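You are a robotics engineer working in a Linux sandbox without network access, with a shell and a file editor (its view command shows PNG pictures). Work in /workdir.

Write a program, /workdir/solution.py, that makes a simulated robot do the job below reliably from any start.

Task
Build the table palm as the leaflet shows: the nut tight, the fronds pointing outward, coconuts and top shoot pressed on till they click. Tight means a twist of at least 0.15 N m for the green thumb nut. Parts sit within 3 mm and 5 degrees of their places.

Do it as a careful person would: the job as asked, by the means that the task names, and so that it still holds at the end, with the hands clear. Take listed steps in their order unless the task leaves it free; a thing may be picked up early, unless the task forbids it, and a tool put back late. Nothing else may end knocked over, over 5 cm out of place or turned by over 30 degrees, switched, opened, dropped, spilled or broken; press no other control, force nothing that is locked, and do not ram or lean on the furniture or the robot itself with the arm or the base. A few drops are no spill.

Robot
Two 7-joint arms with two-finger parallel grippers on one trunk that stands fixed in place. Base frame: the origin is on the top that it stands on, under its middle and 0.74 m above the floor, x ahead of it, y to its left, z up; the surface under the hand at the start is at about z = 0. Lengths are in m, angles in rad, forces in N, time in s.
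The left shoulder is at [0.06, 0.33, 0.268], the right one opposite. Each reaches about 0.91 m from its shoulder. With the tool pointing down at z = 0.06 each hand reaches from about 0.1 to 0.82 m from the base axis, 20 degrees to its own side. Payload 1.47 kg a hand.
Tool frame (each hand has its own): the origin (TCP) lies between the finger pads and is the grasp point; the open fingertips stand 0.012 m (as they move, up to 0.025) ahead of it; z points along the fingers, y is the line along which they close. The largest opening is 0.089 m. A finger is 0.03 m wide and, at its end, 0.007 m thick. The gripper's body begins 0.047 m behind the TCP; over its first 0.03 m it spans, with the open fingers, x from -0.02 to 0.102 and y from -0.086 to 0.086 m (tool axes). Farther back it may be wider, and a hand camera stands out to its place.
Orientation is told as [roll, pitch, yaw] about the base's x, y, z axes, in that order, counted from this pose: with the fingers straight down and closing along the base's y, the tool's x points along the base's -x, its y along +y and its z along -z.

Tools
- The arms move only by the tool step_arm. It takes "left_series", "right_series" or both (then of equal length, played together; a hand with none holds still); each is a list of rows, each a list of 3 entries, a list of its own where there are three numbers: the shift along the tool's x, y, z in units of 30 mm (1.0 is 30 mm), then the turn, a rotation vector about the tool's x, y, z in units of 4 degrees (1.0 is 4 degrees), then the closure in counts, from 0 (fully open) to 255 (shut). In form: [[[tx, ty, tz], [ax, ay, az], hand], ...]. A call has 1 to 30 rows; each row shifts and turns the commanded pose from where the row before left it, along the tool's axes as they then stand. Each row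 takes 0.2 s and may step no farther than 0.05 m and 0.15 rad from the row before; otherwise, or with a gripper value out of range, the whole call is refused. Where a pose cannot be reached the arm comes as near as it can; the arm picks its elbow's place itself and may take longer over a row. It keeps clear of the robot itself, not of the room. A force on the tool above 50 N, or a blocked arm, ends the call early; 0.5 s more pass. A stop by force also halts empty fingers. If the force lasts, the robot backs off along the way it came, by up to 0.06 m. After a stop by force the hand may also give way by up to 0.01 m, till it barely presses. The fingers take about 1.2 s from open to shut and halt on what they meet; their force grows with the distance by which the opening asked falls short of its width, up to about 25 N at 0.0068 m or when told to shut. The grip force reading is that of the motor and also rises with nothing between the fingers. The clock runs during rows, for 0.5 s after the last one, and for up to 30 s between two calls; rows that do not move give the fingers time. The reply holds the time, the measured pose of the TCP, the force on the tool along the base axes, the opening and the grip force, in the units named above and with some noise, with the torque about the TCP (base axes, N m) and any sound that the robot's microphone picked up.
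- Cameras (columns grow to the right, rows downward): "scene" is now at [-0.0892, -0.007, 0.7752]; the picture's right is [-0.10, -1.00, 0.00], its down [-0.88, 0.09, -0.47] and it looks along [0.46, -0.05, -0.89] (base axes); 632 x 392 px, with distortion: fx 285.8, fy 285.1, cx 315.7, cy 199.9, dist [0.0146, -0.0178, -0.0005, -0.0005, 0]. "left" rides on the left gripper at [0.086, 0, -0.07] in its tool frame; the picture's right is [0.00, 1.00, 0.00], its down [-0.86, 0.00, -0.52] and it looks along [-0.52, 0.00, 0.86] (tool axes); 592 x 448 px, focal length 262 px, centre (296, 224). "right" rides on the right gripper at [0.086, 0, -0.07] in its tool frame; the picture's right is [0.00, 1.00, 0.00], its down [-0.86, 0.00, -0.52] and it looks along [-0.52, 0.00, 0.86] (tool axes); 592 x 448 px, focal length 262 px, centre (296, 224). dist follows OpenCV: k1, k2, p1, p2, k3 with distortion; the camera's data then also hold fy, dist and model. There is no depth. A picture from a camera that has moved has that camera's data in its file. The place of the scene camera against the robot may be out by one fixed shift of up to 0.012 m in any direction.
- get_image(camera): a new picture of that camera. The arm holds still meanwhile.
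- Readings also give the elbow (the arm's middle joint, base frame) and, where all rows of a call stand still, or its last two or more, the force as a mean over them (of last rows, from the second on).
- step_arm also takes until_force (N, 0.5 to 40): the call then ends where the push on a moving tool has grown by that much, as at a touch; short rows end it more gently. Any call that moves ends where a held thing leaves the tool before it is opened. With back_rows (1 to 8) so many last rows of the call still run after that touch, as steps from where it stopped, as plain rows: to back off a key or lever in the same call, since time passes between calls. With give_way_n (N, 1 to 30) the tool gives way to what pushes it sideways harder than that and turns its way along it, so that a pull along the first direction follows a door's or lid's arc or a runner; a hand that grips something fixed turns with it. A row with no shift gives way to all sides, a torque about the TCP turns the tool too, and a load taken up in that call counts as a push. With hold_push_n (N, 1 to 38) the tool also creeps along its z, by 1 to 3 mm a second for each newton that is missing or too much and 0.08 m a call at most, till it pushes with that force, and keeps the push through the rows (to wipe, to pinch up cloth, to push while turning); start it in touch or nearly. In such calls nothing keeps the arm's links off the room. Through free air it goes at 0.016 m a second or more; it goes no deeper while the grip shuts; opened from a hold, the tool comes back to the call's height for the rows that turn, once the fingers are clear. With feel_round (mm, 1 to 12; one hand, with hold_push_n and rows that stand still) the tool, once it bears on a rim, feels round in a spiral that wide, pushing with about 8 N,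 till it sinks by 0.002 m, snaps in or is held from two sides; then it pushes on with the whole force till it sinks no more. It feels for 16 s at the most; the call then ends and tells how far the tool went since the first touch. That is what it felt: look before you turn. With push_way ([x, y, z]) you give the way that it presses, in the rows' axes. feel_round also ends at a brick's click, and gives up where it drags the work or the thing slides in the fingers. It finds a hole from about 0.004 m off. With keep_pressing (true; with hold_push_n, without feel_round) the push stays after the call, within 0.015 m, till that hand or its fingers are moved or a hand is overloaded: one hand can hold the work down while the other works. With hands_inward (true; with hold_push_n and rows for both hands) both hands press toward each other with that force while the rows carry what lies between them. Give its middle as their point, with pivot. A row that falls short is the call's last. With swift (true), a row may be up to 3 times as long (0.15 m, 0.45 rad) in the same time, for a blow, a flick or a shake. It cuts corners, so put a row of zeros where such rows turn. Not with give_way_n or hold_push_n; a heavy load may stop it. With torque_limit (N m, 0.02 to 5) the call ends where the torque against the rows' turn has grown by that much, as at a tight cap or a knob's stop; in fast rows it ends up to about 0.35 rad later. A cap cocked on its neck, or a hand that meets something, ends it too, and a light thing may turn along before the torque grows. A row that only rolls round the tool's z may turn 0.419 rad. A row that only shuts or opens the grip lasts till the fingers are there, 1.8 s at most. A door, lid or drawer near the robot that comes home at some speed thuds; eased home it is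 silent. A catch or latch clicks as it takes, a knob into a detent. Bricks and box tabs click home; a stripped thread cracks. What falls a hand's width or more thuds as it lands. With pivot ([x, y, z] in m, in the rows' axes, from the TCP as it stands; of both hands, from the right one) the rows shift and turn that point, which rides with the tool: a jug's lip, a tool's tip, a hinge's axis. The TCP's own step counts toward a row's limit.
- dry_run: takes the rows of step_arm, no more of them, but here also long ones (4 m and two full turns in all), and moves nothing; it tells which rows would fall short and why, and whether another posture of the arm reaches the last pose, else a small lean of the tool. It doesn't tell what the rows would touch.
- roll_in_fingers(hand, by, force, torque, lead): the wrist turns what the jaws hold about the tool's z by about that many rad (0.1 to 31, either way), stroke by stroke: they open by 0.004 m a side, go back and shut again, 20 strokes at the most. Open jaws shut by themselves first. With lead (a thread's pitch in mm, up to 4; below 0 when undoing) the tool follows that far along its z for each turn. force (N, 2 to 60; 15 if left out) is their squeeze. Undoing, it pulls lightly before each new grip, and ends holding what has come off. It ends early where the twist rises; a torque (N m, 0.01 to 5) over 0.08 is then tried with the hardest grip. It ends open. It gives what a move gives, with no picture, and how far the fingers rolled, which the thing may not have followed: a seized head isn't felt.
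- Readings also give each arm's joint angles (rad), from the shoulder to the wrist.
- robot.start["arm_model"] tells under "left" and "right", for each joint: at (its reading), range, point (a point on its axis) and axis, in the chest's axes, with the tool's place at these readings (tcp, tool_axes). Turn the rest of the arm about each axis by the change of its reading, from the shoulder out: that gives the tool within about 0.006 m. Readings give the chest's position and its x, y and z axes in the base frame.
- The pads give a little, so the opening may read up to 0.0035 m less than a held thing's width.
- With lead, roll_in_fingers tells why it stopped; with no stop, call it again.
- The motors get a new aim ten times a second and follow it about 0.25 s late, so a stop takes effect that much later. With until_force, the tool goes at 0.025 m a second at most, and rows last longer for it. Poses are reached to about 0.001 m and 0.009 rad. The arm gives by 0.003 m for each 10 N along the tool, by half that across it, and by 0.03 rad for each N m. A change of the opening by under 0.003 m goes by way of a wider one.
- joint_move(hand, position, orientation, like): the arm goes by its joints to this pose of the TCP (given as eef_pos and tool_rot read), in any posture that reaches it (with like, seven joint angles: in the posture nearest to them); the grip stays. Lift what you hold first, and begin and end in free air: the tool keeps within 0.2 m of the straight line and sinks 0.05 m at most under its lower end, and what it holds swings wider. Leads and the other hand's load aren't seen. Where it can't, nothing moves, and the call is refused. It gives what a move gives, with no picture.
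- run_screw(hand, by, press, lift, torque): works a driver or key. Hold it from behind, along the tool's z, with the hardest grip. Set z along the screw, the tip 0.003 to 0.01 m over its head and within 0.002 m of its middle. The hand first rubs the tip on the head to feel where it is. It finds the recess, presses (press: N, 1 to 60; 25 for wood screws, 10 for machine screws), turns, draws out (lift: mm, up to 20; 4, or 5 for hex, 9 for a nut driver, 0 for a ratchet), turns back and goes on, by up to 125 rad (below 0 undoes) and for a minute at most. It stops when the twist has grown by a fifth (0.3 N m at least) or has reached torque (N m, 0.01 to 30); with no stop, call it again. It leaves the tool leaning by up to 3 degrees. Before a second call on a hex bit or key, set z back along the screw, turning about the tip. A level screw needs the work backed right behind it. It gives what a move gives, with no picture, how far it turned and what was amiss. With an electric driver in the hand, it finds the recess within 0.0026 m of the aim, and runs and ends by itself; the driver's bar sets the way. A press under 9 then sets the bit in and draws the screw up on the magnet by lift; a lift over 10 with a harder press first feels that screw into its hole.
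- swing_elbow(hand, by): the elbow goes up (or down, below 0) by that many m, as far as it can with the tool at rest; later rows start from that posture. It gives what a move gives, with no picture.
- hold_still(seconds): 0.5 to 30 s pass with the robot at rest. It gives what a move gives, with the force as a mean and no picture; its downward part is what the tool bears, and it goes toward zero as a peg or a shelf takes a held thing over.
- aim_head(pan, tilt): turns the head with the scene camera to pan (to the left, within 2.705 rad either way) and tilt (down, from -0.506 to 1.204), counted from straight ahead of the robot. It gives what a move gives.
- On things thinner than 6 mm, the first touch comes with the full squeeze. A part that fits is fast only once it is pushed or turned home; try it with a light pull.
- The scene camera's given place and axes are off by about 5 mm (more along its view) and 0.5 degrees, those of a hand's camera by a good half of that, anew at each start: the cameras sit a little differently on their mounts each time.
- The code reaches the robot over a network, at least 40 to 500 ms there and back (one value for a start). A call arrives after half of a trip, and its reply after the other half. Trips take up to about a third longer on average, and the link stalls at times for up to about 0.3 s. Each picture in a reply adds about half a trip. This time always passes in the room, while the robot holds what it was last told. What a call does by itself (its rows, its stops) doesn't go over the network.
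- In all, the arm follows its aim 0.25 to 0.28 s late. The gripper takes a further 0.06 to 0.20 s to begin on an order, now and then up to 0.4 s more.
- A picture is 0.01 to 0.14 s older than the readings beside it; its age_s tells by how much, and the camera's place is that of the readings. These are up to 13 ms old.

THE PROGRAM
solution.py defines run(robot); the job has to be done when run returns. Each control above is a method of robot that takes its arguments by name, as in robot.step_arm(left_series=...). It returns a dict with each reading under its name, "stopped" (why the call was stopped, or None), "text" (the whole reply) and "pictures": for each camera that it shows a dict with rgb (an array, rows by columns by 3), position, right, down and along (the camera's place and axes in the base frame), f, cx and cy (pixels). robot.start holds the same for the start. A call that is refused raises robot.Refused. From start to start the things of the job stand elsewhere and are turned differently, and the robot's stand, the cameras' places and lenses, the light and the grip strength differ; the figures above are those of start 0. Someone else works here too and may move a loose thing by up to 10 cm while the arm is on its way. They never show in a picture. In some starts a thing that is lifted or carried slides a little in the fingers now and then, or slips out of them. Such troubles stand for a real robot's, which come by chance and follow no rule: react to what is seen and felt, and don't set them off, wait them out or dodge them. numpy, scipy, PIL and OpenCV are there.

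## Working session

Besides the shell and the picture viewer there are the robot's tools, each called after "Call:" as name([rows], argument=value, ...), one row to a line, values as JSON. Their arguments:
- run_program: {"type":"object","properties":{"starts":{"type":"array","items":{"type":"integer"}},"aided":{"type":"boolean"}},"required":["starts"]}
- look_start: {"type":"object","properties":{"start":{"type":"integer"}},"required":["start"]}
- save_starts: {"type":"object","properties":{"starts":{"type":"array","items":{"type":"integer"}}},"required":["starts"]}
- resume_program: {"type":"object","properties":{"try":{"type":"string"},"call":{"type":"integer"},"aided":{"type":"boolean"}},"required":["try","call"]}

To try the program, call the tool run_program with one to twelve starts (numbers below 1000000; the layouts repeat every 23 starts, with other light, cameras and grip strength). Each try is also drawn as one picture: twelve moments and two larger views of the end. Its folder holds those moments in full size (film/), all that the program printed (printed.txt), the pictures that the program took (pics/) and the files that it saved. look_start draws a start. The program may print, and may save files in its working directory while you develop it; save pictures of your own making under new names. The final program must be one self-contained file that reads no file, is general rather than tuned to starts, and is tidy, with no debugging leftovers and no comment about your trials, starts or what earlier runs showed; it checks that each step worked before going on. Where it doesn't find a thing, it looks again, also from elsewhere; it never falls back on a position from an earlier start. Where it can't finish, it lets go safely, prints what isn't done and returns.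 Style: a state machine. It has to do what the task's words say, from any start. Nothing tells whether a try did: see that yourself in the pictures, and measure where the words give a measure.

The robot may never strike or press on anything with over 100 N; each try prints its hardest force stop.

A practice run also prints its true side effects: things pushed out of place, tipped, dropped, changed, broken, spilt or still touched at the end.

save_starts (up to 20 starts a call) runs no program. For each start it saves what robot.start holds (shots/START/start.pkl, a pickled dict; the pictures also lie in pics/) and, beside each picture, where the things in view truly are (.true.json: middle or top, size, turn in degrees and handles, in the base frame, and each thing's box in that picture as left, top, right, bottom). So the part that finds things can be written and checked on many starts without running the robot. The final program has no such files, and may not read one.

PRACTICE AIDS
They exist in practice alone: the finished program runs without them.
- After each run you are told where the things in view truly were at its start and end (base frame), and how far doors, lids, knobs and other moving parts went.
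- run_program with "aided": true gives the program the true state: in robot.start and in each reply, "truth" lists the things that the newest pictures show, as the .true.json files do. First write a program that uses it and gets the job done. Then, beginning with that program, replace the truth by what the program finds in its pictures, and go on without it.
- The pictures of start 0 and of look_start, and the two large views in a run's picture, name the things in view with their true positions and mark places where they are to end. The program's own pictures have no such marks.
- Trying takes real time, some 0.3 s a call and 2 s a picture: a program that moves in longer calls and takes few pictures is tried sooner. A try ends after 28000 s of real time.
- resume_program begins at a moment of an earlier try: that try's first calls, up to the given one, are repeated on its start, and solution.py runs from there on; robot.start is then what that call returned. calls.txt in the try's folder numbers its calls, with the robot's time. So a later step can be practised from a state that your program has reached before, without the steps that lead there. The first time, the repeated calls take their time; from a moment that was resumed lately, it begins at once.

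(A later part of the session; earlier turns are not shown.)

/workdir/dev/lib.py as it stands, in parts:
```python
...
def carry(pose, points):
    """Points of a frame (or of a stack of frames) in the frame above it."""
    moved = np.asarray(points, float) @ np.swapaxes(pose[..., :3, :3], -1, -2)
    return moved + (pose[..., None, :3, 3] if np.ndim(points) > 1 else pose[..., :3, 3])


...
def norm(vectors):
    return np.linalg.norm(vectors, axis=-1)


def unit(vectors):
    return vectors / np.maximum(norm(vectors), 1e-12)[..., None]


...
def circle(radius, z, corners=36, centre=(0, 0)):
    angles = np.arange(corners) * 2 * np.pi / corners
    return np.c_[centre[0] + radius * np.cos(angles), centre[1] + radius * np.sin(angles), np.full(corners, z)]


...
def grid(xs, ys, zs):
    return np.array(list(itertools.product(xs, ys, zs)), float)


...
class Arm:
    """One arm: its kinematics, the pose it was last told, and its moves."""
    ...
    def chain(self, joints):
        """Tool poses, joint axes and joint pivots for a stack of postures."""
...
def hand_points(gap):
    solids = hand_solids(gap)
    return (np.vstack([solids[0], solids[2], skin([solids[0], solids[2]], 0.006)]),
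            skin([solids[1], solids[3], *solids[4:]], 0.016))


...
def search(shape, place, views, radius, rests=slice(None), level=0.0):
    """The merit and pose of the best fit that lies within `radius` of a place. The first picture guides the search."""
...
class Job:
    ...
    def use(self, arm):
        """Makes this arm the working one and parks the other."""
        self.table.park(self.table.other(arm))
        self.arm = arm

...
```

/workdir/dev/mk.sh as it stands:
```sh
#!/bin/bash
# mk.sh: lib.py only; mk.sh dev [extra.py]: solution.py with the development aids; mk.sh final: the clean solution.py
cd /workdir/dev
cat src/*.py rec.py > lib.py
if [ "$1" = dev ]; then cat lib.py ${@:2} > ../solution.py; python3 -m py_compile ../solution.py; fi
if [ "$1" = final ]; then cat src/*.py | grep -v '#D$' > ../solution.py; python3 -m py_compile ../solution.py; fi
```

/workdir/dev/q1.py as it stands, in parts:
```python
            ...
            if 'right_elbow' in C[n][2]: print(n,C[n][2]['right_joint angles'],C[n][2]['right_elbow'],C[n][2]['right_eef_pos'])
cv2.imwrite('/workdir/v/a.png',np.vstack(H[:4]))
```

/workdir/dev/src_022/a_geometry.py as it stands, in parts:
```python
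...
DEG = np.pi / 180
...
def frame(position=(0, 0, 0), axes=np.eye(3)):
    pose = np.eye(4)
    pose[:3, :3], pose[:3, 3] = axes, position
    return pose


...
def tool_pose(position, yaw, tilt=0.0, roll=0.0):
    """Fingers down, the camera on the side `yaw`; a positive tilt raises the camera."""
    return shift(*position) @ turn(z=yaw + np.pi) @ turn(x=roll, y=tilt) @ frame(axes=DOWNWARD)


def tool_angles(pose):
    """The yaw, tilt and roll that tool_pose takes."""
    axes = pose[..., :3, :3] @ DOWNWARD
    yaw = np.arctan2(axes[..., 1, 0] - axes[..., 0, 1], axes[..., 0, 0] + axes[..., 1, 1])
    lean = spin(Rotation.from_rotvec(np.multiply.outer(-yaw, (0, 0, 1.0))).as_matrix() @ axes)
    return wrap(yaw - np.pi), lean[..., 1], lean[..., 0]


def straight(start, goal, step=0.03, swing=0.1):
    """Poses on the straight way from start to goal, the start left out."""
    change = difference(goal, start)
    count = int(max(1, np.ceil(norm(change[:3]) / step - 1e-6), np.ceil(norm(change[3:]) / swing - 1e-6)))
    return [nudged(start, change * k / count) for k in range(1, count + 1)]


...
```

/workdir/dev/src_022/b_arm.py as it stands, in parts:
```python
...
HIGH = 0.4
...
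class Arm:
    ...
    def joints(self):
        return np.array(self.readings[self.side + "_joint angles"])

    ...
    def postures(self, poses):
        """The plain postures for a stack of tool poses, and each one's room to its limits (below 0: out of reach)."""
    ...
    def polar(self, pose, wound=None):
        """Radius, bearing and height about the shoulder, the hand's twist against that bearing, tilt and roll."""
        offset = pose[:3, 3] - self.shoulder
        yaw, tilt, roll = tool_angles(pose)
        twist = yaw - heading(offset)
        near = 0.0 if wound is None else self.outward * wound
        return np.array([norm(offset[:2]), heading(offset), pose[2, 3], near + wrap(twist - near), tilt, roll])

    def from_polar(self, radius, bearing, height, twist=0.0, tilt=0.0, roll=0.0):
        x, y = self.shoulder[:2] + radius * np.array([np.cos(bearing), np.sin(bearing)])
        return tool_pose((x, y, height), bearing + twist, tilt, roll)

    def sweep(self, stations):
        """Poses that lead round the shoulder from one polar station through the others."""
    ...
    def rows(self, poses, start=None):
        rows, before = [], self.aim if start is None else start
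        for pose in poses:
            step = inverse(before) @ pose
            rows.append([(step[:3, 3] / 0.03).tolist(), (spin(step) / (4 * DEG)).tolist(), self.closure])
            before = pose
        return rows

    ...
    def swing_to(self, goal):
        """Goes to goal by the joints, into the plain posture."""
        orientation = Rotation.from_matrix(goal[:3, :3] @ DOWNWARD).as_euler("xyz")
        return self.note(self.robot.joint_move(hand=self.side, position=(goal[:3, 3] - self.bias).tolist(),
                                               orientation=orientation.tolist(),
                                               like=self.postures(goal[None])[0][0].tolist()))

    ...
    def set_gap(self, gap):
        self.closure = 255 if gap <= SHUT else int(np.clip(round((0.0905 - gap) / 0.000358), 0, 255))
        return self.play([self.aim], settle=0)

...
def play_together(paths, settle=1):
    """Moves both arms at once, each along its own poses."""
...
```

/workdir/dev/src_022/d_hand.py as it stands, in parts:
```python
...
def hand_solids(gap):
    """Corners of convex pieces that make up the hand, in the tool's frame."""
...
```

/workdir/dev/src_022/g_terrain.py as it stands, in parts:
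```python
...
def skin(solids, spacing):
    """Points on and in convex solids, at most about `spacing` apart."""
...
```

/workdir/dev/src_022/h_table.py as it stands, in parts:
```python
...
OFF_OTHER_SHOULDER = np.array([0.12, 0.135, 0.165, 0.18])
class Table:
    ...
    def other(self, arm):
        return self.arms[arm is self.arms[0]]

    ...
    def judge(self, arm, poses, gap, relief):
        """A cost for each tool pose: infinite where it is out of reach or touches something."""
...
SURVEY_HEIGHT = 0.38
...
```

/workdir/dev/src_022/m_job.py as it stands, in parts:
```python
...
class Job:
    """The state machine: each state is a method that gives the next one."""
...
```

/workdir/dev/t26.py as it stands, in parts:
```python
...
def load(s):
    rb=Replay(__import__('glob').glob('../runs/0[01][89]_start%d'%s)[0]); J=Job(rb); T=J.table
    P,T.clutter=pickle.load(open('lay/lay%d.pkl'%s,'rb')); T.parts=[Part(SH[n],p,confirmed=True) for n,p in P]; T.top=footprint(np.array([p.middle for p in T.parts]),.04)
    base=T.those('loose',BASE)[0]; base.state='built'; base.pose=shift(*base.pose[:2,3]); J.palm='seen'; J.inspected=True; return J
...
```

```bash
cd /workdir/dev; cat > exp.py <<'E'


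def run(robot):
    J = Job(robot); rng = np.random.default_rng(int(robot.start['left_eef_pos'][0] * 1e4)); T = J.table; out = []
    play_together({arm: straight(arm.aim, frame([*arm.aim[:2, 3], SURVEY_HEIGHT], arm.aim[:3, :3])) for arm in J.arms}, 2)
    for a in J.arms: a.swing_to(a.parking)
    relief = T.relief(); OFF_OTHER_SHOULDER[:] = 0.06
    for a in J.arms:
        o = T.other(a)
        for zone, bearing, count in (('own', 0, 330), ('other', -60, 200), ('trunk', -60, 120)):
            a.swing_to(a.from_polar(0.42, a.outward * bearing * DEG, HIGH)); a.set_gap(0.04); done = 0
            while done < count:
                if zone == 'own':
                    r, b = rng.uniform(.075, .24), rng.uniform(-.6, .6); p = (a.shoulder[0] + r * np.cos(b), a.shoulder[1] + r * np.sin(b), rng.choice([.03, .03, rng.uniform(.03, .25)]))
                elif zone == 'other':
                    r, b = rng.uniform(.08, .27), a.outward * rng.uniform(-.9, 2.2); p = (o.shoulder[0] + r * np.cos(b), o.shoulder[1] + r * np.sin(b), rng.choice([.03, .03, rng.uniform(.03, .25)]))
                else:
                    p = (rng.uniform(-.1, .16), rng.uniform(-.2, .2), rng.choice([.03, rng.uniform(.03, .4)]))
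                goal = tool_pose(p, rng.uniform(-np.pi, np.pi), rng.uniform(-50, 65) * DEG, rng.choice([0, rng.uniform(-25, 25)]) * DEG)
                if not np.isfinite(T.judge(a, goal[None], 0.04, relief)[0]): continue
                start, end = a.polar(a.aim, a.joints[6]), a.polar(goal, a.postures(goal[None])[0][0, 6])
                if zone == 'own':
                    mid = np.r_[.3, end[1], end[2] + .05, end[3:]]; near = end + (0, 0, .04, 0, 0, 0)
                else:
                    near = end + (0, 0, .1, 0, 0, 0); mid = near + (0, a.outward * .35, 0, 0, 0, 0)
                poses = a.sweep([start, mid]); poses = poses[::-1][::int(np.ceil(len(poses) / 9))][::-1]
                more = a.sweep([mid, near]); poses += more[::-1][::int(np.ceil(len(more) / 12))][::-1] + straight(more[-1], goal, .02)
                try: r = robot.dry_run(**{a.side + '_series': a.rows(poses)})
                except robot.Refused as e: print('refused', e); done += 1; continue
                out.append((zone, a.side, np.array(poses), r.get(a.side + ' hand would fall short'), a.joints, o.joints)); done += 1
            pickle.dump(out, open('self.pkl', 'wb'))
        a.swing_to(a.parking)
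E
./mk.sh dev exp.py
```

```text
(no output)
```

Call:
run_program(starts=[0,23], aided=true)

```text
start 0: the program ran to its end; ended at 340 s after 1317 calls; force stops 0; side effects: none; picture: runs/023_start0/film.png
truly, at the start (base frame, m): large trunk ring middle [0.396, -0.153, 0.008], turned -84.0 degrees; large trunk ring middle [0.305, -0.171, 0.008], turned -85.0 degrees; medium trunk ring middle [0.375, -0.461, 0.008], turned 152.0 degrees; medium trunk ring middle [0.432, -0.02, 0.008], turned -125.0 degrees; small trunk ring middle [0.217, 0.089, 0.008], turned -163.0 degrees; small trunk ring middle [0.332, -0.263, 0.008], turned -101.0 degrees; coconut collar middle [0.621, -0.314, 0.015], turned 69.0 degrees; palm crown middle [0.195, -0.416, 0.013], turned 34.0 degrees; palm frond middle [0.112, 0.132, 0.022], turned -1.0 degrees; palm frond middle [0.213, 0.299, 0.016], turned -142.0 degrees; palm frond middle [0.136, -0.002, 0.016], turned 93.0 degrees; palm frond middle [0.309, 0.207, 0.029], turned 85.0 degrees; palm frond middle [0.359, 0.203, 0.029], turned 85.0 degrees; palm frond middle [0.473, 0.296, 0.016], turned 8.0 degrees; small coconut middle [0.39, 0.084, 0.014], turned 152.0 degrees; small coconut middle [0.226, -0.232, 0.014], turned 74.0 degrees
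truly, at the end (base frame, m): large trunk ring middle [0.396, -0.153, 0.008], turned -84.0 degrees; large trunk ring middle [0.305, -0.171, 0.008], turned -85.0 degrees; medium trunk ring middle [0.375, -0.461, 0.008], turned 152.0 degrees; medium trunk ring middle [0.432, -0.02, 0.008], turned -125.0 degrees; small trunk ring middle [0.217, 0.089, 0.008], turned -163.0 degrees; small trunk ring middle [0.332, -0.263, 0.008], turned -101.0 degrees; coconut collar middle [0.621, -0.314, 0.015], turned 69.0 degrees; palm crown middle [0.195, -0.416, 0.013], turned 34.0 degrees; palm frond middle [0.112, 0.132, 0.022], turned -1.0 degrees; palm frond middle [0.213, 0.299, 0.016], turned -142.0 degrees; palm frond middle [0.136, -0.002, 0.016], turned 93.0 degrees; palm frond middle [0.309, 0.207, 0.029], turned 85.0 degrees; palm frond middle [0.359, 0.203, 0.029], turned 85.0 degrees; palm frond middle [0.473, 0.296, 0.016], turned 8.0 degrees; small coconut middle [0.39, 0.084, 0.014], turned 152.0 degrees; small coconut middle [0.226, -0.232, 0.014], turned 74.0 degrees

start 23: the program ran to its end; ended at 230 s after 1317 calls; force stops 0; side effects: none; picture: runs/023_start23/film.png
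truly, at the start (base frame, m): large trunk ring middle [0.396, -0.153, 0.008], turned -84.0 degrees; large trunk ring middle [0.305, -0.171, 0.008], turned -85.0 degrees; medium trunk ring middle [0.375, -0.461, 0.008], turned 152.0 degrees; medium trunk ring middle [0.432, -0.02, 0.008], turned -125.0 degrees; small trunk ring middle [0.217, 0.089, 0.008], turned -163.0 degrees; small trunk ring middle [0.332, -0.263, 0.008], turned -101.0 degrees; coconut collar middle [0.621, -0.314, 0.015], turned 69.0 degrees; palm crown middle [0.195, -0.416, 0.013], turned 34.0 degrees; palm frond middle [0.112, 0.132, 0.022], turned -1.0 degrees; palm frond middle [0.213, 0.299, 0.016], turned -142.0 degrees; palm frond middle [0.136, -0.002, 0.016], turned 93.0 degrees; palm frond middle [0.309, 0.207, 0.029], turned 85.0 degrees; palm frond middle [0.359, 0.203, 0.029], turned 85.0 degrees; palm frond middle [0.473, 0.296, 0.016], turned 8.0 degrees; small coconut middle [0.39, 0.084, 0.014], turned 152.0 degrees; small coconut middle [0.226, -0.232, 0.014], turned 74.0 degrees
truly, at the end (base frame, m): large trunk ring middle [0.396, -0.153, 0.008], turned -84.0 degrees; large trunk ring middle [0.305, -0.171, 0.008], turned -85.0 degrees; medium trunk ring middle [0.375, -0.461, 0.008], turned 152.0 degrees; medium trunk ring middle [0.432, -0.02, 0.008], turned -125.0 degrees; small trunk ring middle [0.217, 0.089, 0.008], turned -163.0 degrees; small trunk ring middle [0.332, -0.263, 0.008], turned -101.0 degrees; coconut collar middle [0.621, -0.314, 0.015], turned 69.0 degrees; palm crown middle [0.195, -0.416, 0.013], turned 34.0 degrees; palm frond middle [0.112, 0.132, 0.022], turned -1.0 degrees; palm frond middle [0.213, 0.299, 0.016], turned -142.0 degrees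; palm frond middle [0.136, -0.002, 0.016], turned 93.0 degrees; palm frond middle [0.309, 0.207, 0.029], turned 85.0 degrees; palm frond middle [0.359, 0.203, 0.029], turned 85.0 degrees; palm frond middle [0.473, 0.296, 0.016], turned 8.0 degrees; small coconut middle [0.39, 0.084, 0.014], turned 152.0 degrees; small coconut middle [0.226, -0.232, 0.014], turned 74.0 degrees
```

```bash
cd /workdir/dev; ls -la ../runs/023_start0 ../runs/023_start23 | head -30; cat > u3.py <<'E'
from lib import *
import collections
D=sum((pickle.load(open('/workdir/runs/023_start%d/self.pkl'%s,'rb')) for s in (0,23)),[])
if __name__=='__main__':
    c=collections.Counter()
    for z,h,P,t,q,qo in D:
        k='ok' if not t else re.search(r'row \d+: ([^;)]*)',t).group(1)+' | '+('none' if 'no clear' in t else 'another' if 'another' in t else 'last ok')
        c[z,k]+=1
    for k,v in sorted(c.items()): print(v,k)
E
python3 u3.py
```

```text
../runs/023_start0:
total 4548
drwxr-xr-x  4 agent agent    4096 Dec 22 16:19 .
drwxr-xr-x 55 agent agent    4096 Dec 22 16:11 ..
-rw-r--r--  1 agent agent   26229 Jan  1  1970 calls.txt
drwxr-xr-x  2 agent agent    4096 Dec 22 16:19 film
-rw-r--r--  1 agent agent 1544325 Jan  1  1970 film.png
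drwxr-xr-x  2 agent agent    4096 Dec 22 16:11 pics
-rw-r--r--  1 agent agent       0 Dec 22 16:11 printed.txt
-rw-r--r--  1 agent agent 2931745 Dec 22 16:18 self.pkl
-rw-r--r--  1 agent agent  129569 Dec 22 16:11 solution.py

../runs/023_start23:
total 4660
drwxr-xr-x  4 agent agent    4096 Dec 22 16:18 .
drwxr-xr-x 55 agent agent    4096 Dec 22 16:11 ..
-rw-r--r--  1 agent agent   26024 Jan  1  1970 calls.txt
drwxr-xr-x  2 agent agent    4096 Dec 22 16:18 film
-rw-r--r--  1 agent agent 1653648 Jan  1  1970 film.png
drwxr-xr-x  2 agent agent    4096 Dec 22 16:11 pics
-rw-r--r--  1 agent agent       0 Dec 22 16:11 printed.txt
-rw-r--r--  1 agent agent 2937431 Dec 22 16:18 self.pkl
-rw-r--r--  1 agent agent  129569 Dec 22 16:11 solution.py
443 ('other', 'ok')
12 ('other', 'the arm is stretched | another')
9 ('other', 'the arm is stretched | none')
150 ('other', 'the arm would meet the other arm | another')
167 ('other', 'the arm would meet the other arm | none')
12 ('other', "the arm would meet the robot's body | another")
7 ('other', "the arm would meet the robot's body | none")
2 ('own', 'joint 4 at its end (1 is at the shoulder | another')
1257 ('own', 'ok')
15 ('own', "the arm would meet the robot's body | another")
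46 ('own', "the arm would meet the robot's body | none")
1 ('trunk', 'joint 4 at its end (1 is at the shoulder | another')
339 ('trunk', 'ok')
3 ('trunk', 'the arm is stretched | another')
3 ('trunk', 'the arm is stretched | none')
75 ('trunk', 'the arm would meet the other arm | another')
23 ('trunk', 'the arm would meet the other arm | none')
35 ('trunk', "the arm would meet the robot's body | another")
1 ('trunk', "the arm would meet the robot's body | none")
```

```bash
cd /workdir/dev; export OMP_NUM_THREADS=1 OPENBLAS_NUM_THREADS=1; cat > u4.py <<'E'
from u3 import *
s=pickle.load(open('/workdir/shots/0/start.pkl','rb'))
class R: start=s
A={h:Arm(R,h) for h in('left','right')}
S=[]  # zone, side, pose, label(0 ok, 1 body, 2 other arm), kind(last/first), short
for z,h,P,t,q,qo in D:
    if not t: S+= [(z,h,P[-1],0,'last',0),(z,h,P[-3],0,'path',0),(z,h,P[-6],0,'path',0)]; continue
    m=re.search(r'row (\d+): ([^;)]*); short by ([\d.]+) m and ([\d.]+)',t); n=int(m.group(1))-1
    if 'meet' not in m.group(2): continue
    lab=1 if 'body' in m.group(2) else 2
    S.append((z,h,P[n],lab,'first',float(m.group(3))+0.15*float(m.group(4))))
    if n>1: S.append((z,h,P[n-1],0,'before',0))
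    if 'no clear' in t and n<len(P)-1 and str(len(P)) in t.split('(')[0]: S.append((z,h,P[-1],lab,'none',0))
P=np.array([x[2] for x in S]); lab=np.array([x[3] for x in S]); zone=np.array([x[0] for x in S]); side=np.array([x[1] for x in S]); kind=np.array([x[4] for x in S]); short=np.array([x[5] for x in S])
Q=np.zeros((len(S),7)); PV=np.zeros((len(S),7,3)); AX=PV.copy(); room=np.zeros(len(S))
for h in A:
    i=side==h; Q[i],room[i]=A[h].postures(P[i]); _,AX[i],PV[i]=A[h].chain(Q[i])
sg=np.where(side=='left',1,-1)
pickle.dump((P,lab,zone,side,kind,short,Q,PV,AX,room,sg),open('self2.pkl','wb'))
print(len(S),np.bincount(lab),(room<0).sum())
E
python3 u4.py; cat > u5.py <<'E'
from lib import *
import matplotlib; matplotlib.use('Agg'); import matplotlib.pyplot as plt
P,lab,zone,side,kind,short,Q,PV,AX,room,sg=pickle.load(open('self2.pkl','rb'))
H=carry(P,np.vstack(hand_points(.04)))
own=np.c_[np.full(len(P),.06),.33*sg]; oth=own*(1,-1)
def col(pts,c,top=.33):
    d=norm(pts[...,:2]-c[:,None]); return np.hypot(d,np.maximum(pts[...,2]-top,0))
sh=np.linspace(0,1,8)[None,:,None]
W=P[:,None,:3,3]-.247*P[:,None,:3,2]; W=W+sh*(PV[:,None,5]-W)
F=PV[:,None,5]+sh*(PV[:,None,3]+.0775*unit(np.cross(AX[:,4],AX[:,3]))[:,None]*0-PV[:,None,5])
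fig,ax=plt.subplots(2,3,figsize=(18,11))
def sc(a,m,x,y,t):
    for l,c in((0,'g'),(1,'r'),(2,'b')): k=m&(lab==l)&(room>0); a.scatter(x[k],y[k],s=8,c=c,alpha=.6)
    a.set_title(t); a.grid()
m=zone=='own'
sc(ax[0,0],m,col(H,own).min(1),col(W,own).min(1),'own: hand, wrist')
sc(ax[0,1],m,norm(PV[:,5,:2]-own),PV[:,5,2],'own: pivot6 r,z')
m=zone=='other'
sc(ax[0,2],m,col(H,oth).min(1),col(W,oth).min(1),'other: hand, wrist')
i=col(H,oth).argmin(1); c=H[np.arange(len(P)),i]
sc(ax[1,0],m,norm(c[:,:2]-oth),c[:,2],'other: nearest hand r,z')
m=zone=='trunk'
z=np.zeros((len(P),2))
sc(ax[1,1],m,col(H,z,1).min(1),col(np.concatenate([W,F],1),z,1).min(1),'trunk: hand, wrist')
sc(ax[1,2],m,col(H,oth).min(1),col(W,oth).min(1),'trunk: other hand, wrist')
plt.tight_layout(); plt.savefig('/workdir/v/a.png',dpi=80)
E
python3 u5.py
```

```text
Traceback (most recent call last):
  File "/workdir/dev/u4.py", line 8, in <module>
    m=re.search(r'row (\d+): ([^;)]*); short by ([\d.]+) m and ([\d.]+)',t); n=int(m.group(1))-1
                                                                                   ^^^^^^^
AttributeError: 'NoneType' object has no attribute 'group'
Traceback (most recent call last):
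  File "/workdir/dev/u5.py", line 2, in <module>
    import matplotlib; matplotlib.use('Agg'); import matplotlib.pyplot as plt
    ^^^^^^^^^^^^^^^^^
ModuleNotFoundError: No module named 'matplotlib'
```

View /workdir/v/a.png

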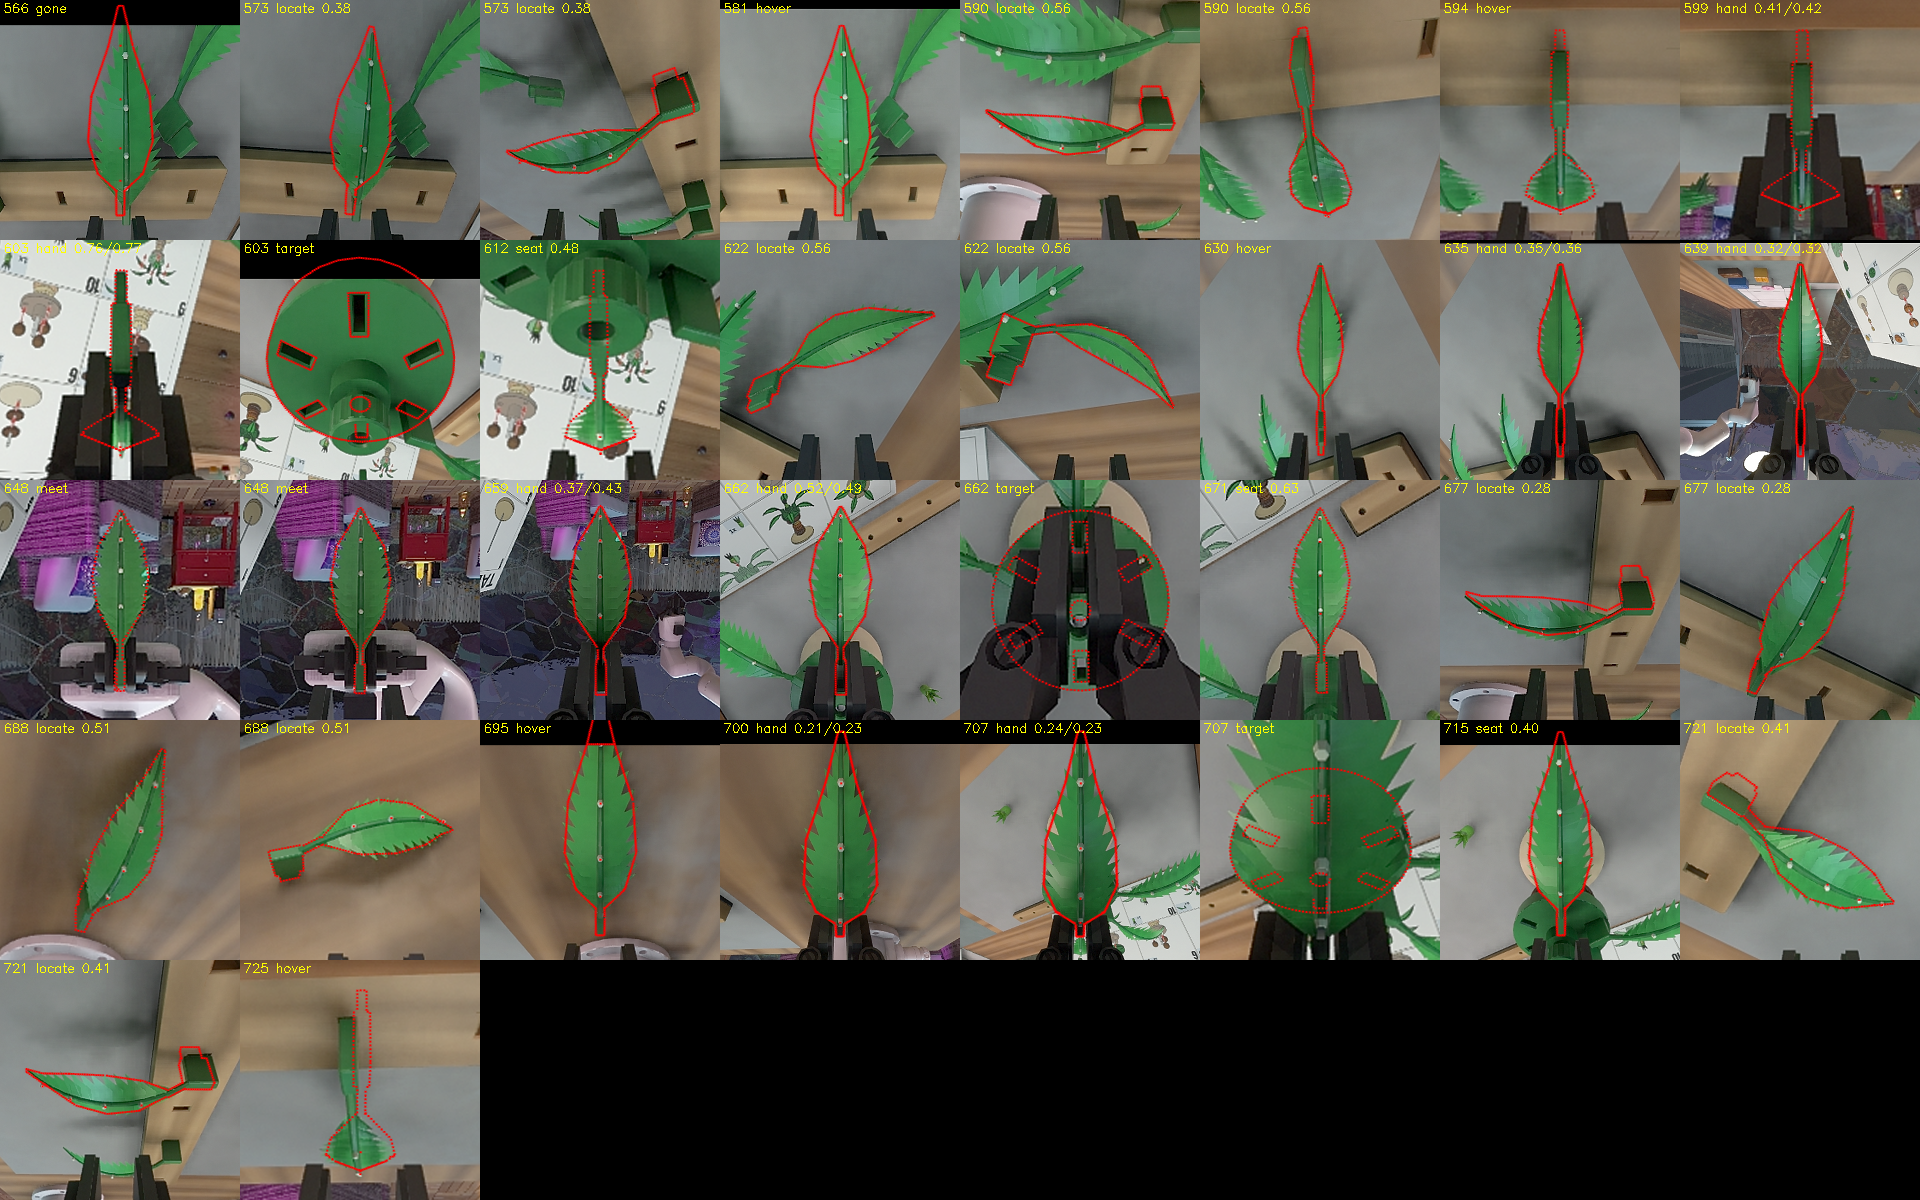

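```bash
cd /workdir/dev; export OMP_NUM_THREADS=1 OPENBLAS_NUM_THREADS=1; sed -i "s/^    m=re.search(r'row (\\\\d+): (\[^;)\]\*); short/    if 'meet' not in t: continue\n&/" u4.py; sed -n 6,11p u4.py; python3 u4.py; cat > plot.py <<'E'
import cv2,numpy as np
def scatter(x,y,c,t,size=(560,440),lim=None):
    im=np.full((size[1],size[0],3),255,np.uint8); lim=lim or (x.min(),x.max(),y.min(),y.max())
    X=lambda v:(40+(v-lim[0])/(lim[1]-lim[0])*(size[0]-50)); Y=lambda v:(size[1]-25-(v-lim[2])/(lim[3]-lim[2])*(size[1]-45))
    def ticks(a,b):
        s=10**np.floor(np.log10((b-a)/3)); s*=5 if (b-a)/s>20 else 2 if (b-a)/s>10 else 1; return np.arange(np.ceil(a/s)*s,b,s)
    for v in ticks(*lim[:2]): cv2.line(im,(int(X(v)),20),(int(X(v)),size[1]-25),(225,)*3); cv2.putText(im,'%.3g'%round(v,6),(int(X(v))-12,size[1]-8),0,.36,(0,0,0))
    for v in ticks(*lim[2:]): cv2.line(im,(40,int(Y(v))),(size[0]-10,int(Y(v))),(225,)*3); cv2.putText(im,'%.3g'%round(v,6),(2,int(Y(v))+4),0,.36,(0,0,0))
    for k in np.argsort(c,kind='stable'): cv2.circle(im,(int(np.clip(X(x[k]),-9,9999)),int(np.clip(Y(y[k]),-9,9999))),2,[(0,170,0),(0,0,255),(255,0,0),(0,140,255)][c[k]],-1)
    cv2.putText(im,t,(44,14),0,.45,(0,0,0)); return im
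def sheet(ims,cols=3):
    ims=ims+[np.full_like(ims[0],255)]*(-len(ims)%cols); cv2.imwrite('/workdir/v/a.png',np.vstack([np.hstack(ims[i:i+cols]) for i in range(0,len(ims),cols)]))
E
cat > u5.py <<'E'
from lib import *
from plot import *
P,lab,zone,side,kind,short,Q,PV,AX,room,sg=pickle.load(open('self2.pkl','rb'))
H=carry(P,np.vstack(hand_points(.04)))
own=np.c_[np.full(len(P),.06),.33*sg]; oth=own*(1,-1)
def col(pts,c,top=.33):
    d=norm(pts[...,:2]-c[:,None]); return np.hypot(d,np.maximum(pts[...,2]-top,0))
sh=np.linspace(0,1,8)[None,:,None]
W=P[:,None,:3,3]-.247*P[:,None,:3,2]; W=W+sh*(PV[:,None,5]-W)
F=PV[:,None,5]+sh*(PV[:,None,3]-PV[:,None,5]); I=[]
def sc(m,x,y,t,lim=None): k=m&(room>0); I.append(scatter(x[k],y[k],lab[k],t,lim=lim))
if __name__=='__main__':
    m=zone=='own'
    sc(m,col(H,own).min(1),col(W,own).min(1),'own: hand, wrist')
    i=col(H,own).argmin(1); c=H[np.arange(len(P)),i]
    sc(m,norm(c[:,:2]-own),c[:,2],'own: nearest hand r,z')
    m=zone=='other'
    sc(m,col(H,oth).min(1),col(W,oth).min(1),'other: hand, wrist')
    i=col(H,oth).argmin(1); c=H[np.arange(len(P)),i]
    sc(m,norm(c[:,:2]-oth),c[:,2],'other: nearest hand r,z')
    m=zone=='trunk'
    z=np.zeros((len(P),2))
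    sc(m,col(H,z,1).min(1),col(np.concatenate([W,F],1),z,1).min(1),'trunk: hand, wrist')
    sc(m,col(H,oth).min(1),col(W,oth).min(1),'trunk: other hand, wrist')
    sheet(I)
E
python3 u5.py
```

```text
for z,h,P,t,q,qo in D:
    if not t: S+= [(z,h,P[-1],0,'last',0),(z,h,P[-3],0,'path',0),(z,h,P[-6],0,'path',0)]; continue
    if 'meet' not in t: continue
    m=re.search(r'row (\d+): ([^;)]*); short by ([\d.]+) m and ([\d.]+)',t); n=int(m.group(1))-1
    if 'meet' not in m.group(2): continue
    lab=1 if 'body' in m.group(2) else 2
7398 [6648  160  590] 19
```

View /workdir/v/a.png

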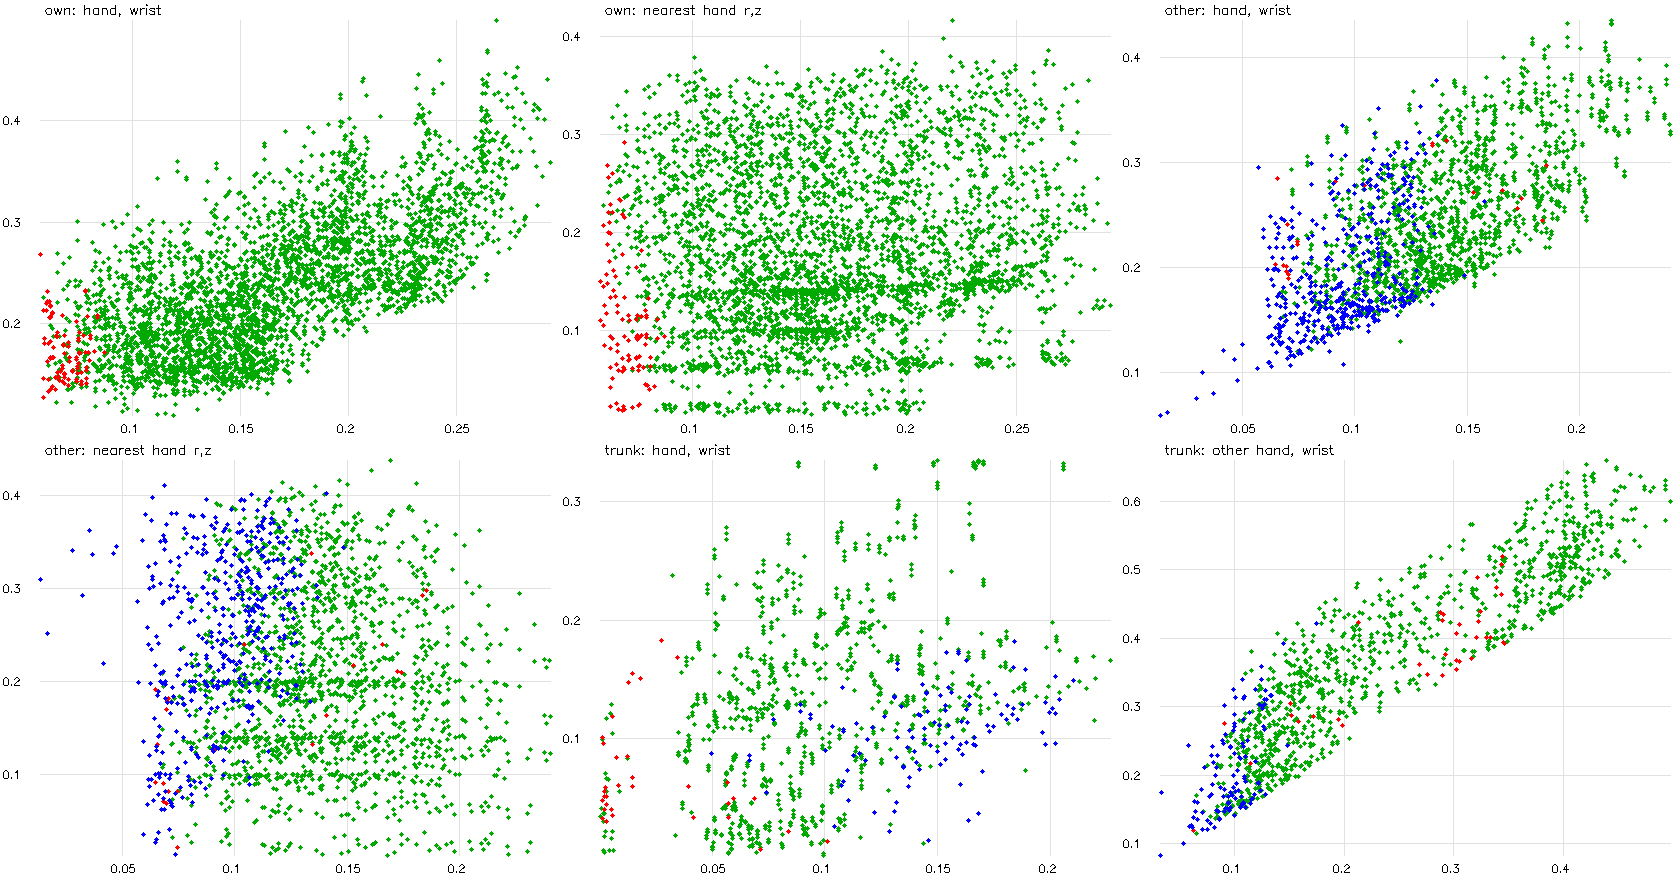

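```bash
cd /workdir/dev; export OMP_NUM_THREADS=1 OPENBLAS_NUM_THREADS=1; cat > u6.py <<'E'
from u5 import *
N=np.arange(len(P))
ALL=np.concatenate([H,W,F],1); rad=np.r_[np.zeros(H.shape[1]),np.full(16,.045)]
rel=(ALL-np.c_[oth,np.zeros(len(P))][:,None])*np.c_[np.ones(len(P)),sg,np.ones(len(P))][:,None]
m=(zone!='own')&(lab!=1)&(kind!='none')
for lo,hi in((0,.15),(.17,.36),(.38,.7)):
    d=np.where((rel[...,2]>lo)&(rel[...,2]<hi),norm(rel[...,:2])-rad,9); i=d.argmin(1); c=rel[N,i]; c=unit(c[:,:2])*d.min(1)[:,None]
    sc(m&(d.min(1)<.2),c[:,0],c[:,1],'other z %g-%g'%(lo,hi),(-.2,.25,-.12,.23))
m=(zone!='own')&(lab!=2)&(kind!='none')&(col(H,own).min(1)>.1)
for lo,hi in((0,.13),(.13,.4),(.4,.9)):
    d=np.where((ALL[...,2]>lo)&(ALL[...,2]<hi),norm(ALL[...,:2]-(-.06,0))-rad,9); i=d.argmin(1); c=ALL[N,i]
    sc(m&(d.min(1)<.25),c[:,0],c[:,1]*sg,'trunk z %g-%g'%(lo,hi),(-.25,.2,-.17,.18))
sheet(I)
k=m&(lab==1)
print(np.c_[P[k,:3,3]*np.c_[np.ones(k.sum()),sg[k],np.ones(k.sum())],np.array(tool_angles(P[k])).T/DEG,PV[k,5],short[k]].round(2)[:30])
E
python3 u6.py
```

```text
[[  -0.09   -0.11    0.13   -0.2    -9.26    0.     -0.04   -0.04    0.37    0.01]
 [  -0.07   -0.11    0.13 -101.66   -3.99   -5.85   -0.07   -0.05    0.38    0.01]
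 [   0.15   -0.42    0.13 -128.16   58.16    0.      0.22   -0.22    0.28    0.01]
 [   0.04   -0.19    0.13  -37.54   40.      0.     -0.02   -0.05    0.34    0.01]
 [  -0.01    0.08    0.17  117.75    8.89    0.03    0.02    0.13    0.42    0.13]
 [   0.01    0.05    0.18  -28.74   29.68    0.03   -0.04    0.17    0.41    0.06]
 [   0.03    0.07    0.16 -138.84  -26.1     0.03   -0.03    0.07    0.42    0.07]
 [   0.02    0.09    0.17 -120.97   -2.03    0.03    0.03    0.16    0.42    0.05]
 [   0.04    0.06    0.2    -7.77   32.08    0.06   -0.05    0.13    0.44    0.03]
 [   0.05    0.12    0.17 -131.67  -27.25   -3.1    -0.01    0.11    0.42    0.07]
 [  -0.01   -0.11    0.41  -91.41    5.77  -20.57   -0.07   -0.02    0.64    0.02]
 [   0.05    0.08    0.17 -161.41  -19.77    0.04    0.      0.12    0.42    0.1 ]
 [   0.04   -0.2     0.13   30.05   47.55   -0.     -0.06    0.07    0.33    0.02]
 [   0.12   -0.22    0.13   21.77   61.34    0.     -0.04    0.1     0.3     0.01]
 [   0.03   -0.2     0.13  174.16   44.37   -0.      0.16    0.13    0.34    0.01]
 [   0.04   -0.15    0.3  -160.57  -33.5    -0.     -0.05    0.04    0.51    0.02]
 [   0.14   -0.42    0.13  140.65   51.81   -3.19    0.24    0.25    0.3     0.01]
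 [   0.03   -0.15    0.13    9.73   60.24   -0.     -0.14    0.07    0.3     0.03]
 [   0.01    0.06    0.17  139.81  -16.73    0.     -0.02   -0.08    0.42    0.05]
 [   0.      0.06    0.16    1.92    1.29   -0.      0.01   -0.13    0.41    0.02]
 [  -0.08   -0.13    0.23  -39.53   -4.6    -0.     -0.05    0.05    0.48    0.02]
 [   0.03    0.05    0.17   53.24   29.07    0.      0.01   -0.2     0.38    0.03]
 [   0.07    0.06    0.2   157.41  -26.36    0.     -0.     -0.08    0.45    0.05]
 [   0.06   -0.13    0.13  -56.63   55.2     0.     -0.06    0.25    0.33    0.02]
 [   0.01   -0.13    0.13 -166.56  -27.46   -0.     -0.06    0.05    0.37    0.03]
 [   0.01   -0.17    0.13   -4.88   57.34    2.82   -0.16   -0.09    0.31    0.02]
 [   0.16   -0.22    0.05  -22.06   53.75    1.13    0.03   -0.11    0.24    0.02]
 [   0.02   -0.12    0.15   -9.66   27.26    0.     -0.05   -0.04    0.38    0.02]
 [  -0.07   -0.13    0.05  139.78   19.27    0.     -0.01   -0.11    0.3     0.01]
 [  -0.04   -0.12    0.13  -13.12   13.62   -0.     -0.06   -0.04    0.38    0.04]]
```

View /workdir/v/a.png

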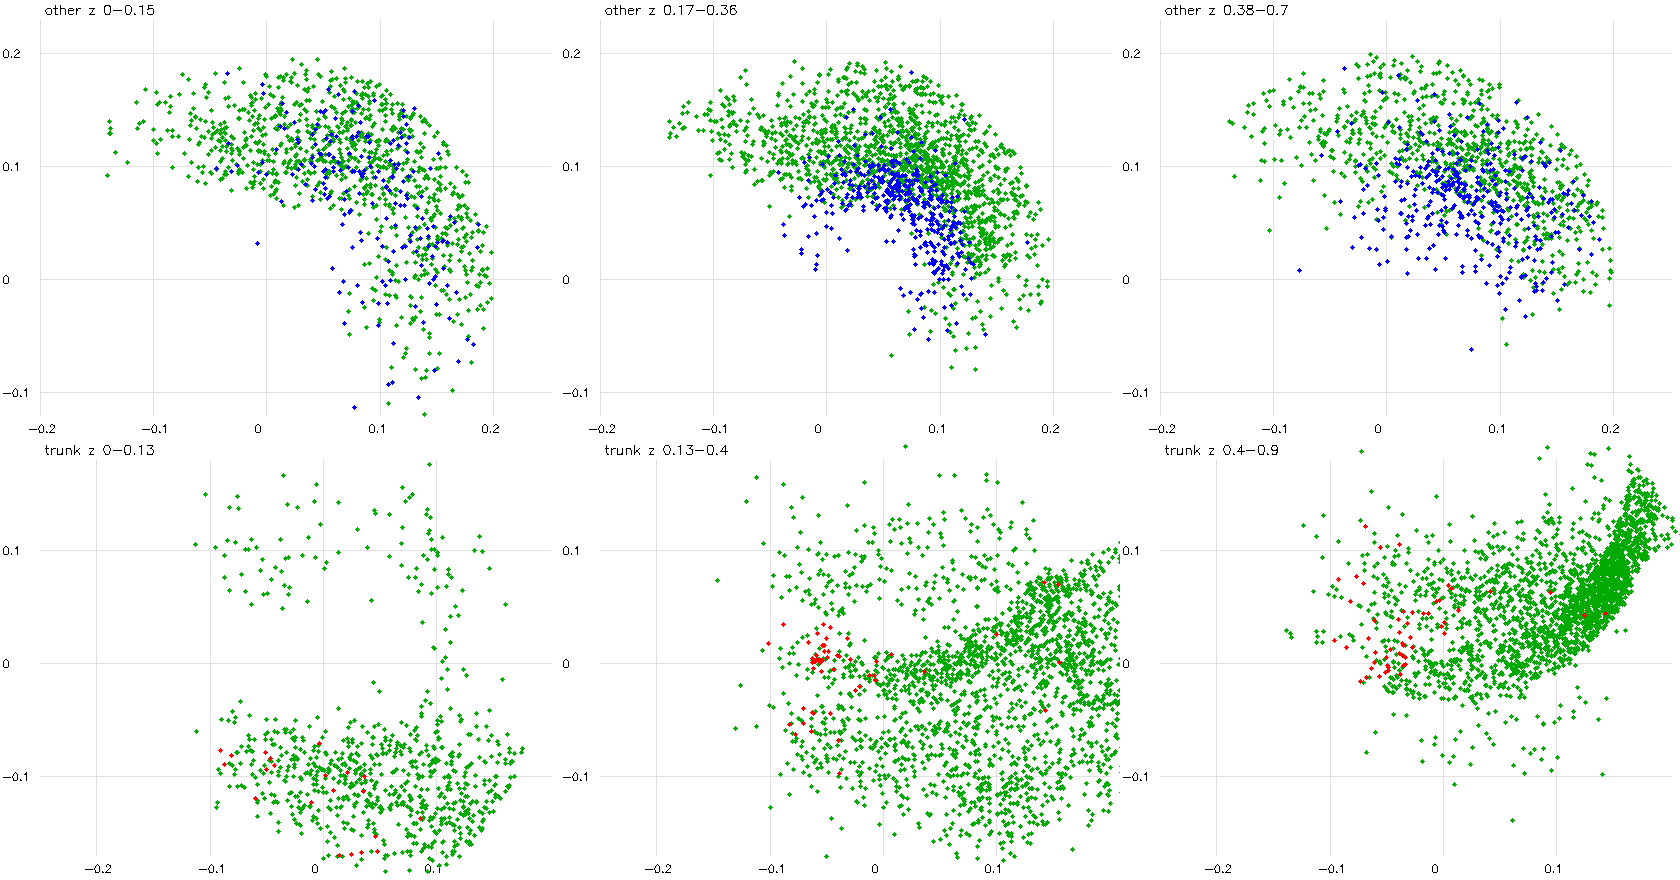

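```bash
cd /workdir/dev; export OMP_NUM_THREADS=1 OPENBLAS_NUM_THREADS=1; cat > u7.py <<'E'
from u5 import *
from scipy.optimize import minimize
Hs=np.vstack([s for s in hand_solids(.04)]); Hs=np.vstack([Hs,skin(hand_solids(.04),.035)]); print(len(Hs))
H=carry(P,Hs)
ALL=np.concatenate([H,W[:,::2],F],1)*np.c_[np.ones(len(P)),sg,np.ones(len(P))][:,None]; rad=np.r_[np.zeros(H.shape[1]),np.full(12,.045)]
def cap(X,a,b,r):
    a=np.array(a);b=np.array(b); t=np.clip((X-a)@(b-a)/((b-a)@(b-a)),0,1); return norm(X-a-t[...,None]*(b-a))-r
def report(t,d,bad):
    print(t,'bad',bad.sum(),'ok',(~bad).sum()); print('  '+'  '.join('%+d: miss %d, lose %d'%(th*1000,(bad&(d>th)).sum(),(~bad&(d<th)).sum()) for th in (-.01,-.005,0,.005,.01,.02)))
def fit(f,x0,m,bad):
    def loss(x):
        d=f(x/100,ALL[m]); s=np.where(bad[m],-d,d)/.004; return (np.log1p(np.logaddexp(0,-s))*np.where(bad[m],3,1)).sum()+.02*((x-np.array(x0)*100)**2).sum()
    x=minimize(loss,np.array(x0)*100,method='Powell',options=dict(xtol=.05,ftol=1e-3,maxfev=500)).x/100; print(x.round(3)); report('fit',f(x,ALL[m]),bad[m]); return x
near=lambda d:(d<.05)&(room>0)
f=lambda x,X:cap(X[:,:-12],(.06,.33,0),(.06,.33,x[1]),x[0]).min(1)
m=(zone=='own')&near(f([.088,.2],ALL)); fit(f,[.088,.2],m,lab==1)
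f=lambda x,X:(cap(X,(x[0],0,.1),(x[1],0,x[2]),x[3])-rad).min(1)
m=(zone!='own')&(lab!=2)&(kind!='none')&near(f([-.07,-.1,.8,.05],ALL)); fit(f,[-.07,-.1,.8,.05],m,lab==1); print('all body',((zone!='own')&(lab==1)&(kind!='none')).sum())
f=lambda x,X:(np.minimum(cap(X,(.06,-.33,0),(.06,-.33,.6),x[0]),cap(X,(.06+x[1],-.33+x[2],x[3]),(.06+x[4],-.33+x[5],x[6]),x[7]))-rad).min(1)
x0=[.09,.04,.02,.24,.04,.02,.45,.09]; m=(zone!='own')&(lab!=1)&near(f(x0,ALL)); fit(f,x0,m,lab==2); print('all other',(lab==2).sum())
E
timeout 550 python3 u7.py
```

```text
225
[0.081 0.163]
fit bad 100 ok 1125
  -10: miss 48, lose 9  -5: miss 28, lose 19  +0: miss 10, lose 43  +5: miss 3, lose 81  +10: miss 2, lose 143  +20: miss 1, lose 258
[ 0.005 -0.119  0.798 -0.017]
fit bad 49 ok 614
  -10: miss 37, lose 25  -5: miss 35, lose 38  +0: miss 30, lose 59  +5: miss 23, lose 76  +10: miss 21, lose 91  +20: miss 19, lose 139
all body 55
[0.075 0.062 0.03  0.273 0.055 0.031 0.382 0.066]
fit bad 587 ok 1691
  -10: miss 172, lose 49  -5: miss 83, lose 106  +0: miss 25, lose 202  +5: miss 7, lose 323  +10: miss 1, lose 451  +20: miss 0, lose 744
all other 590
```

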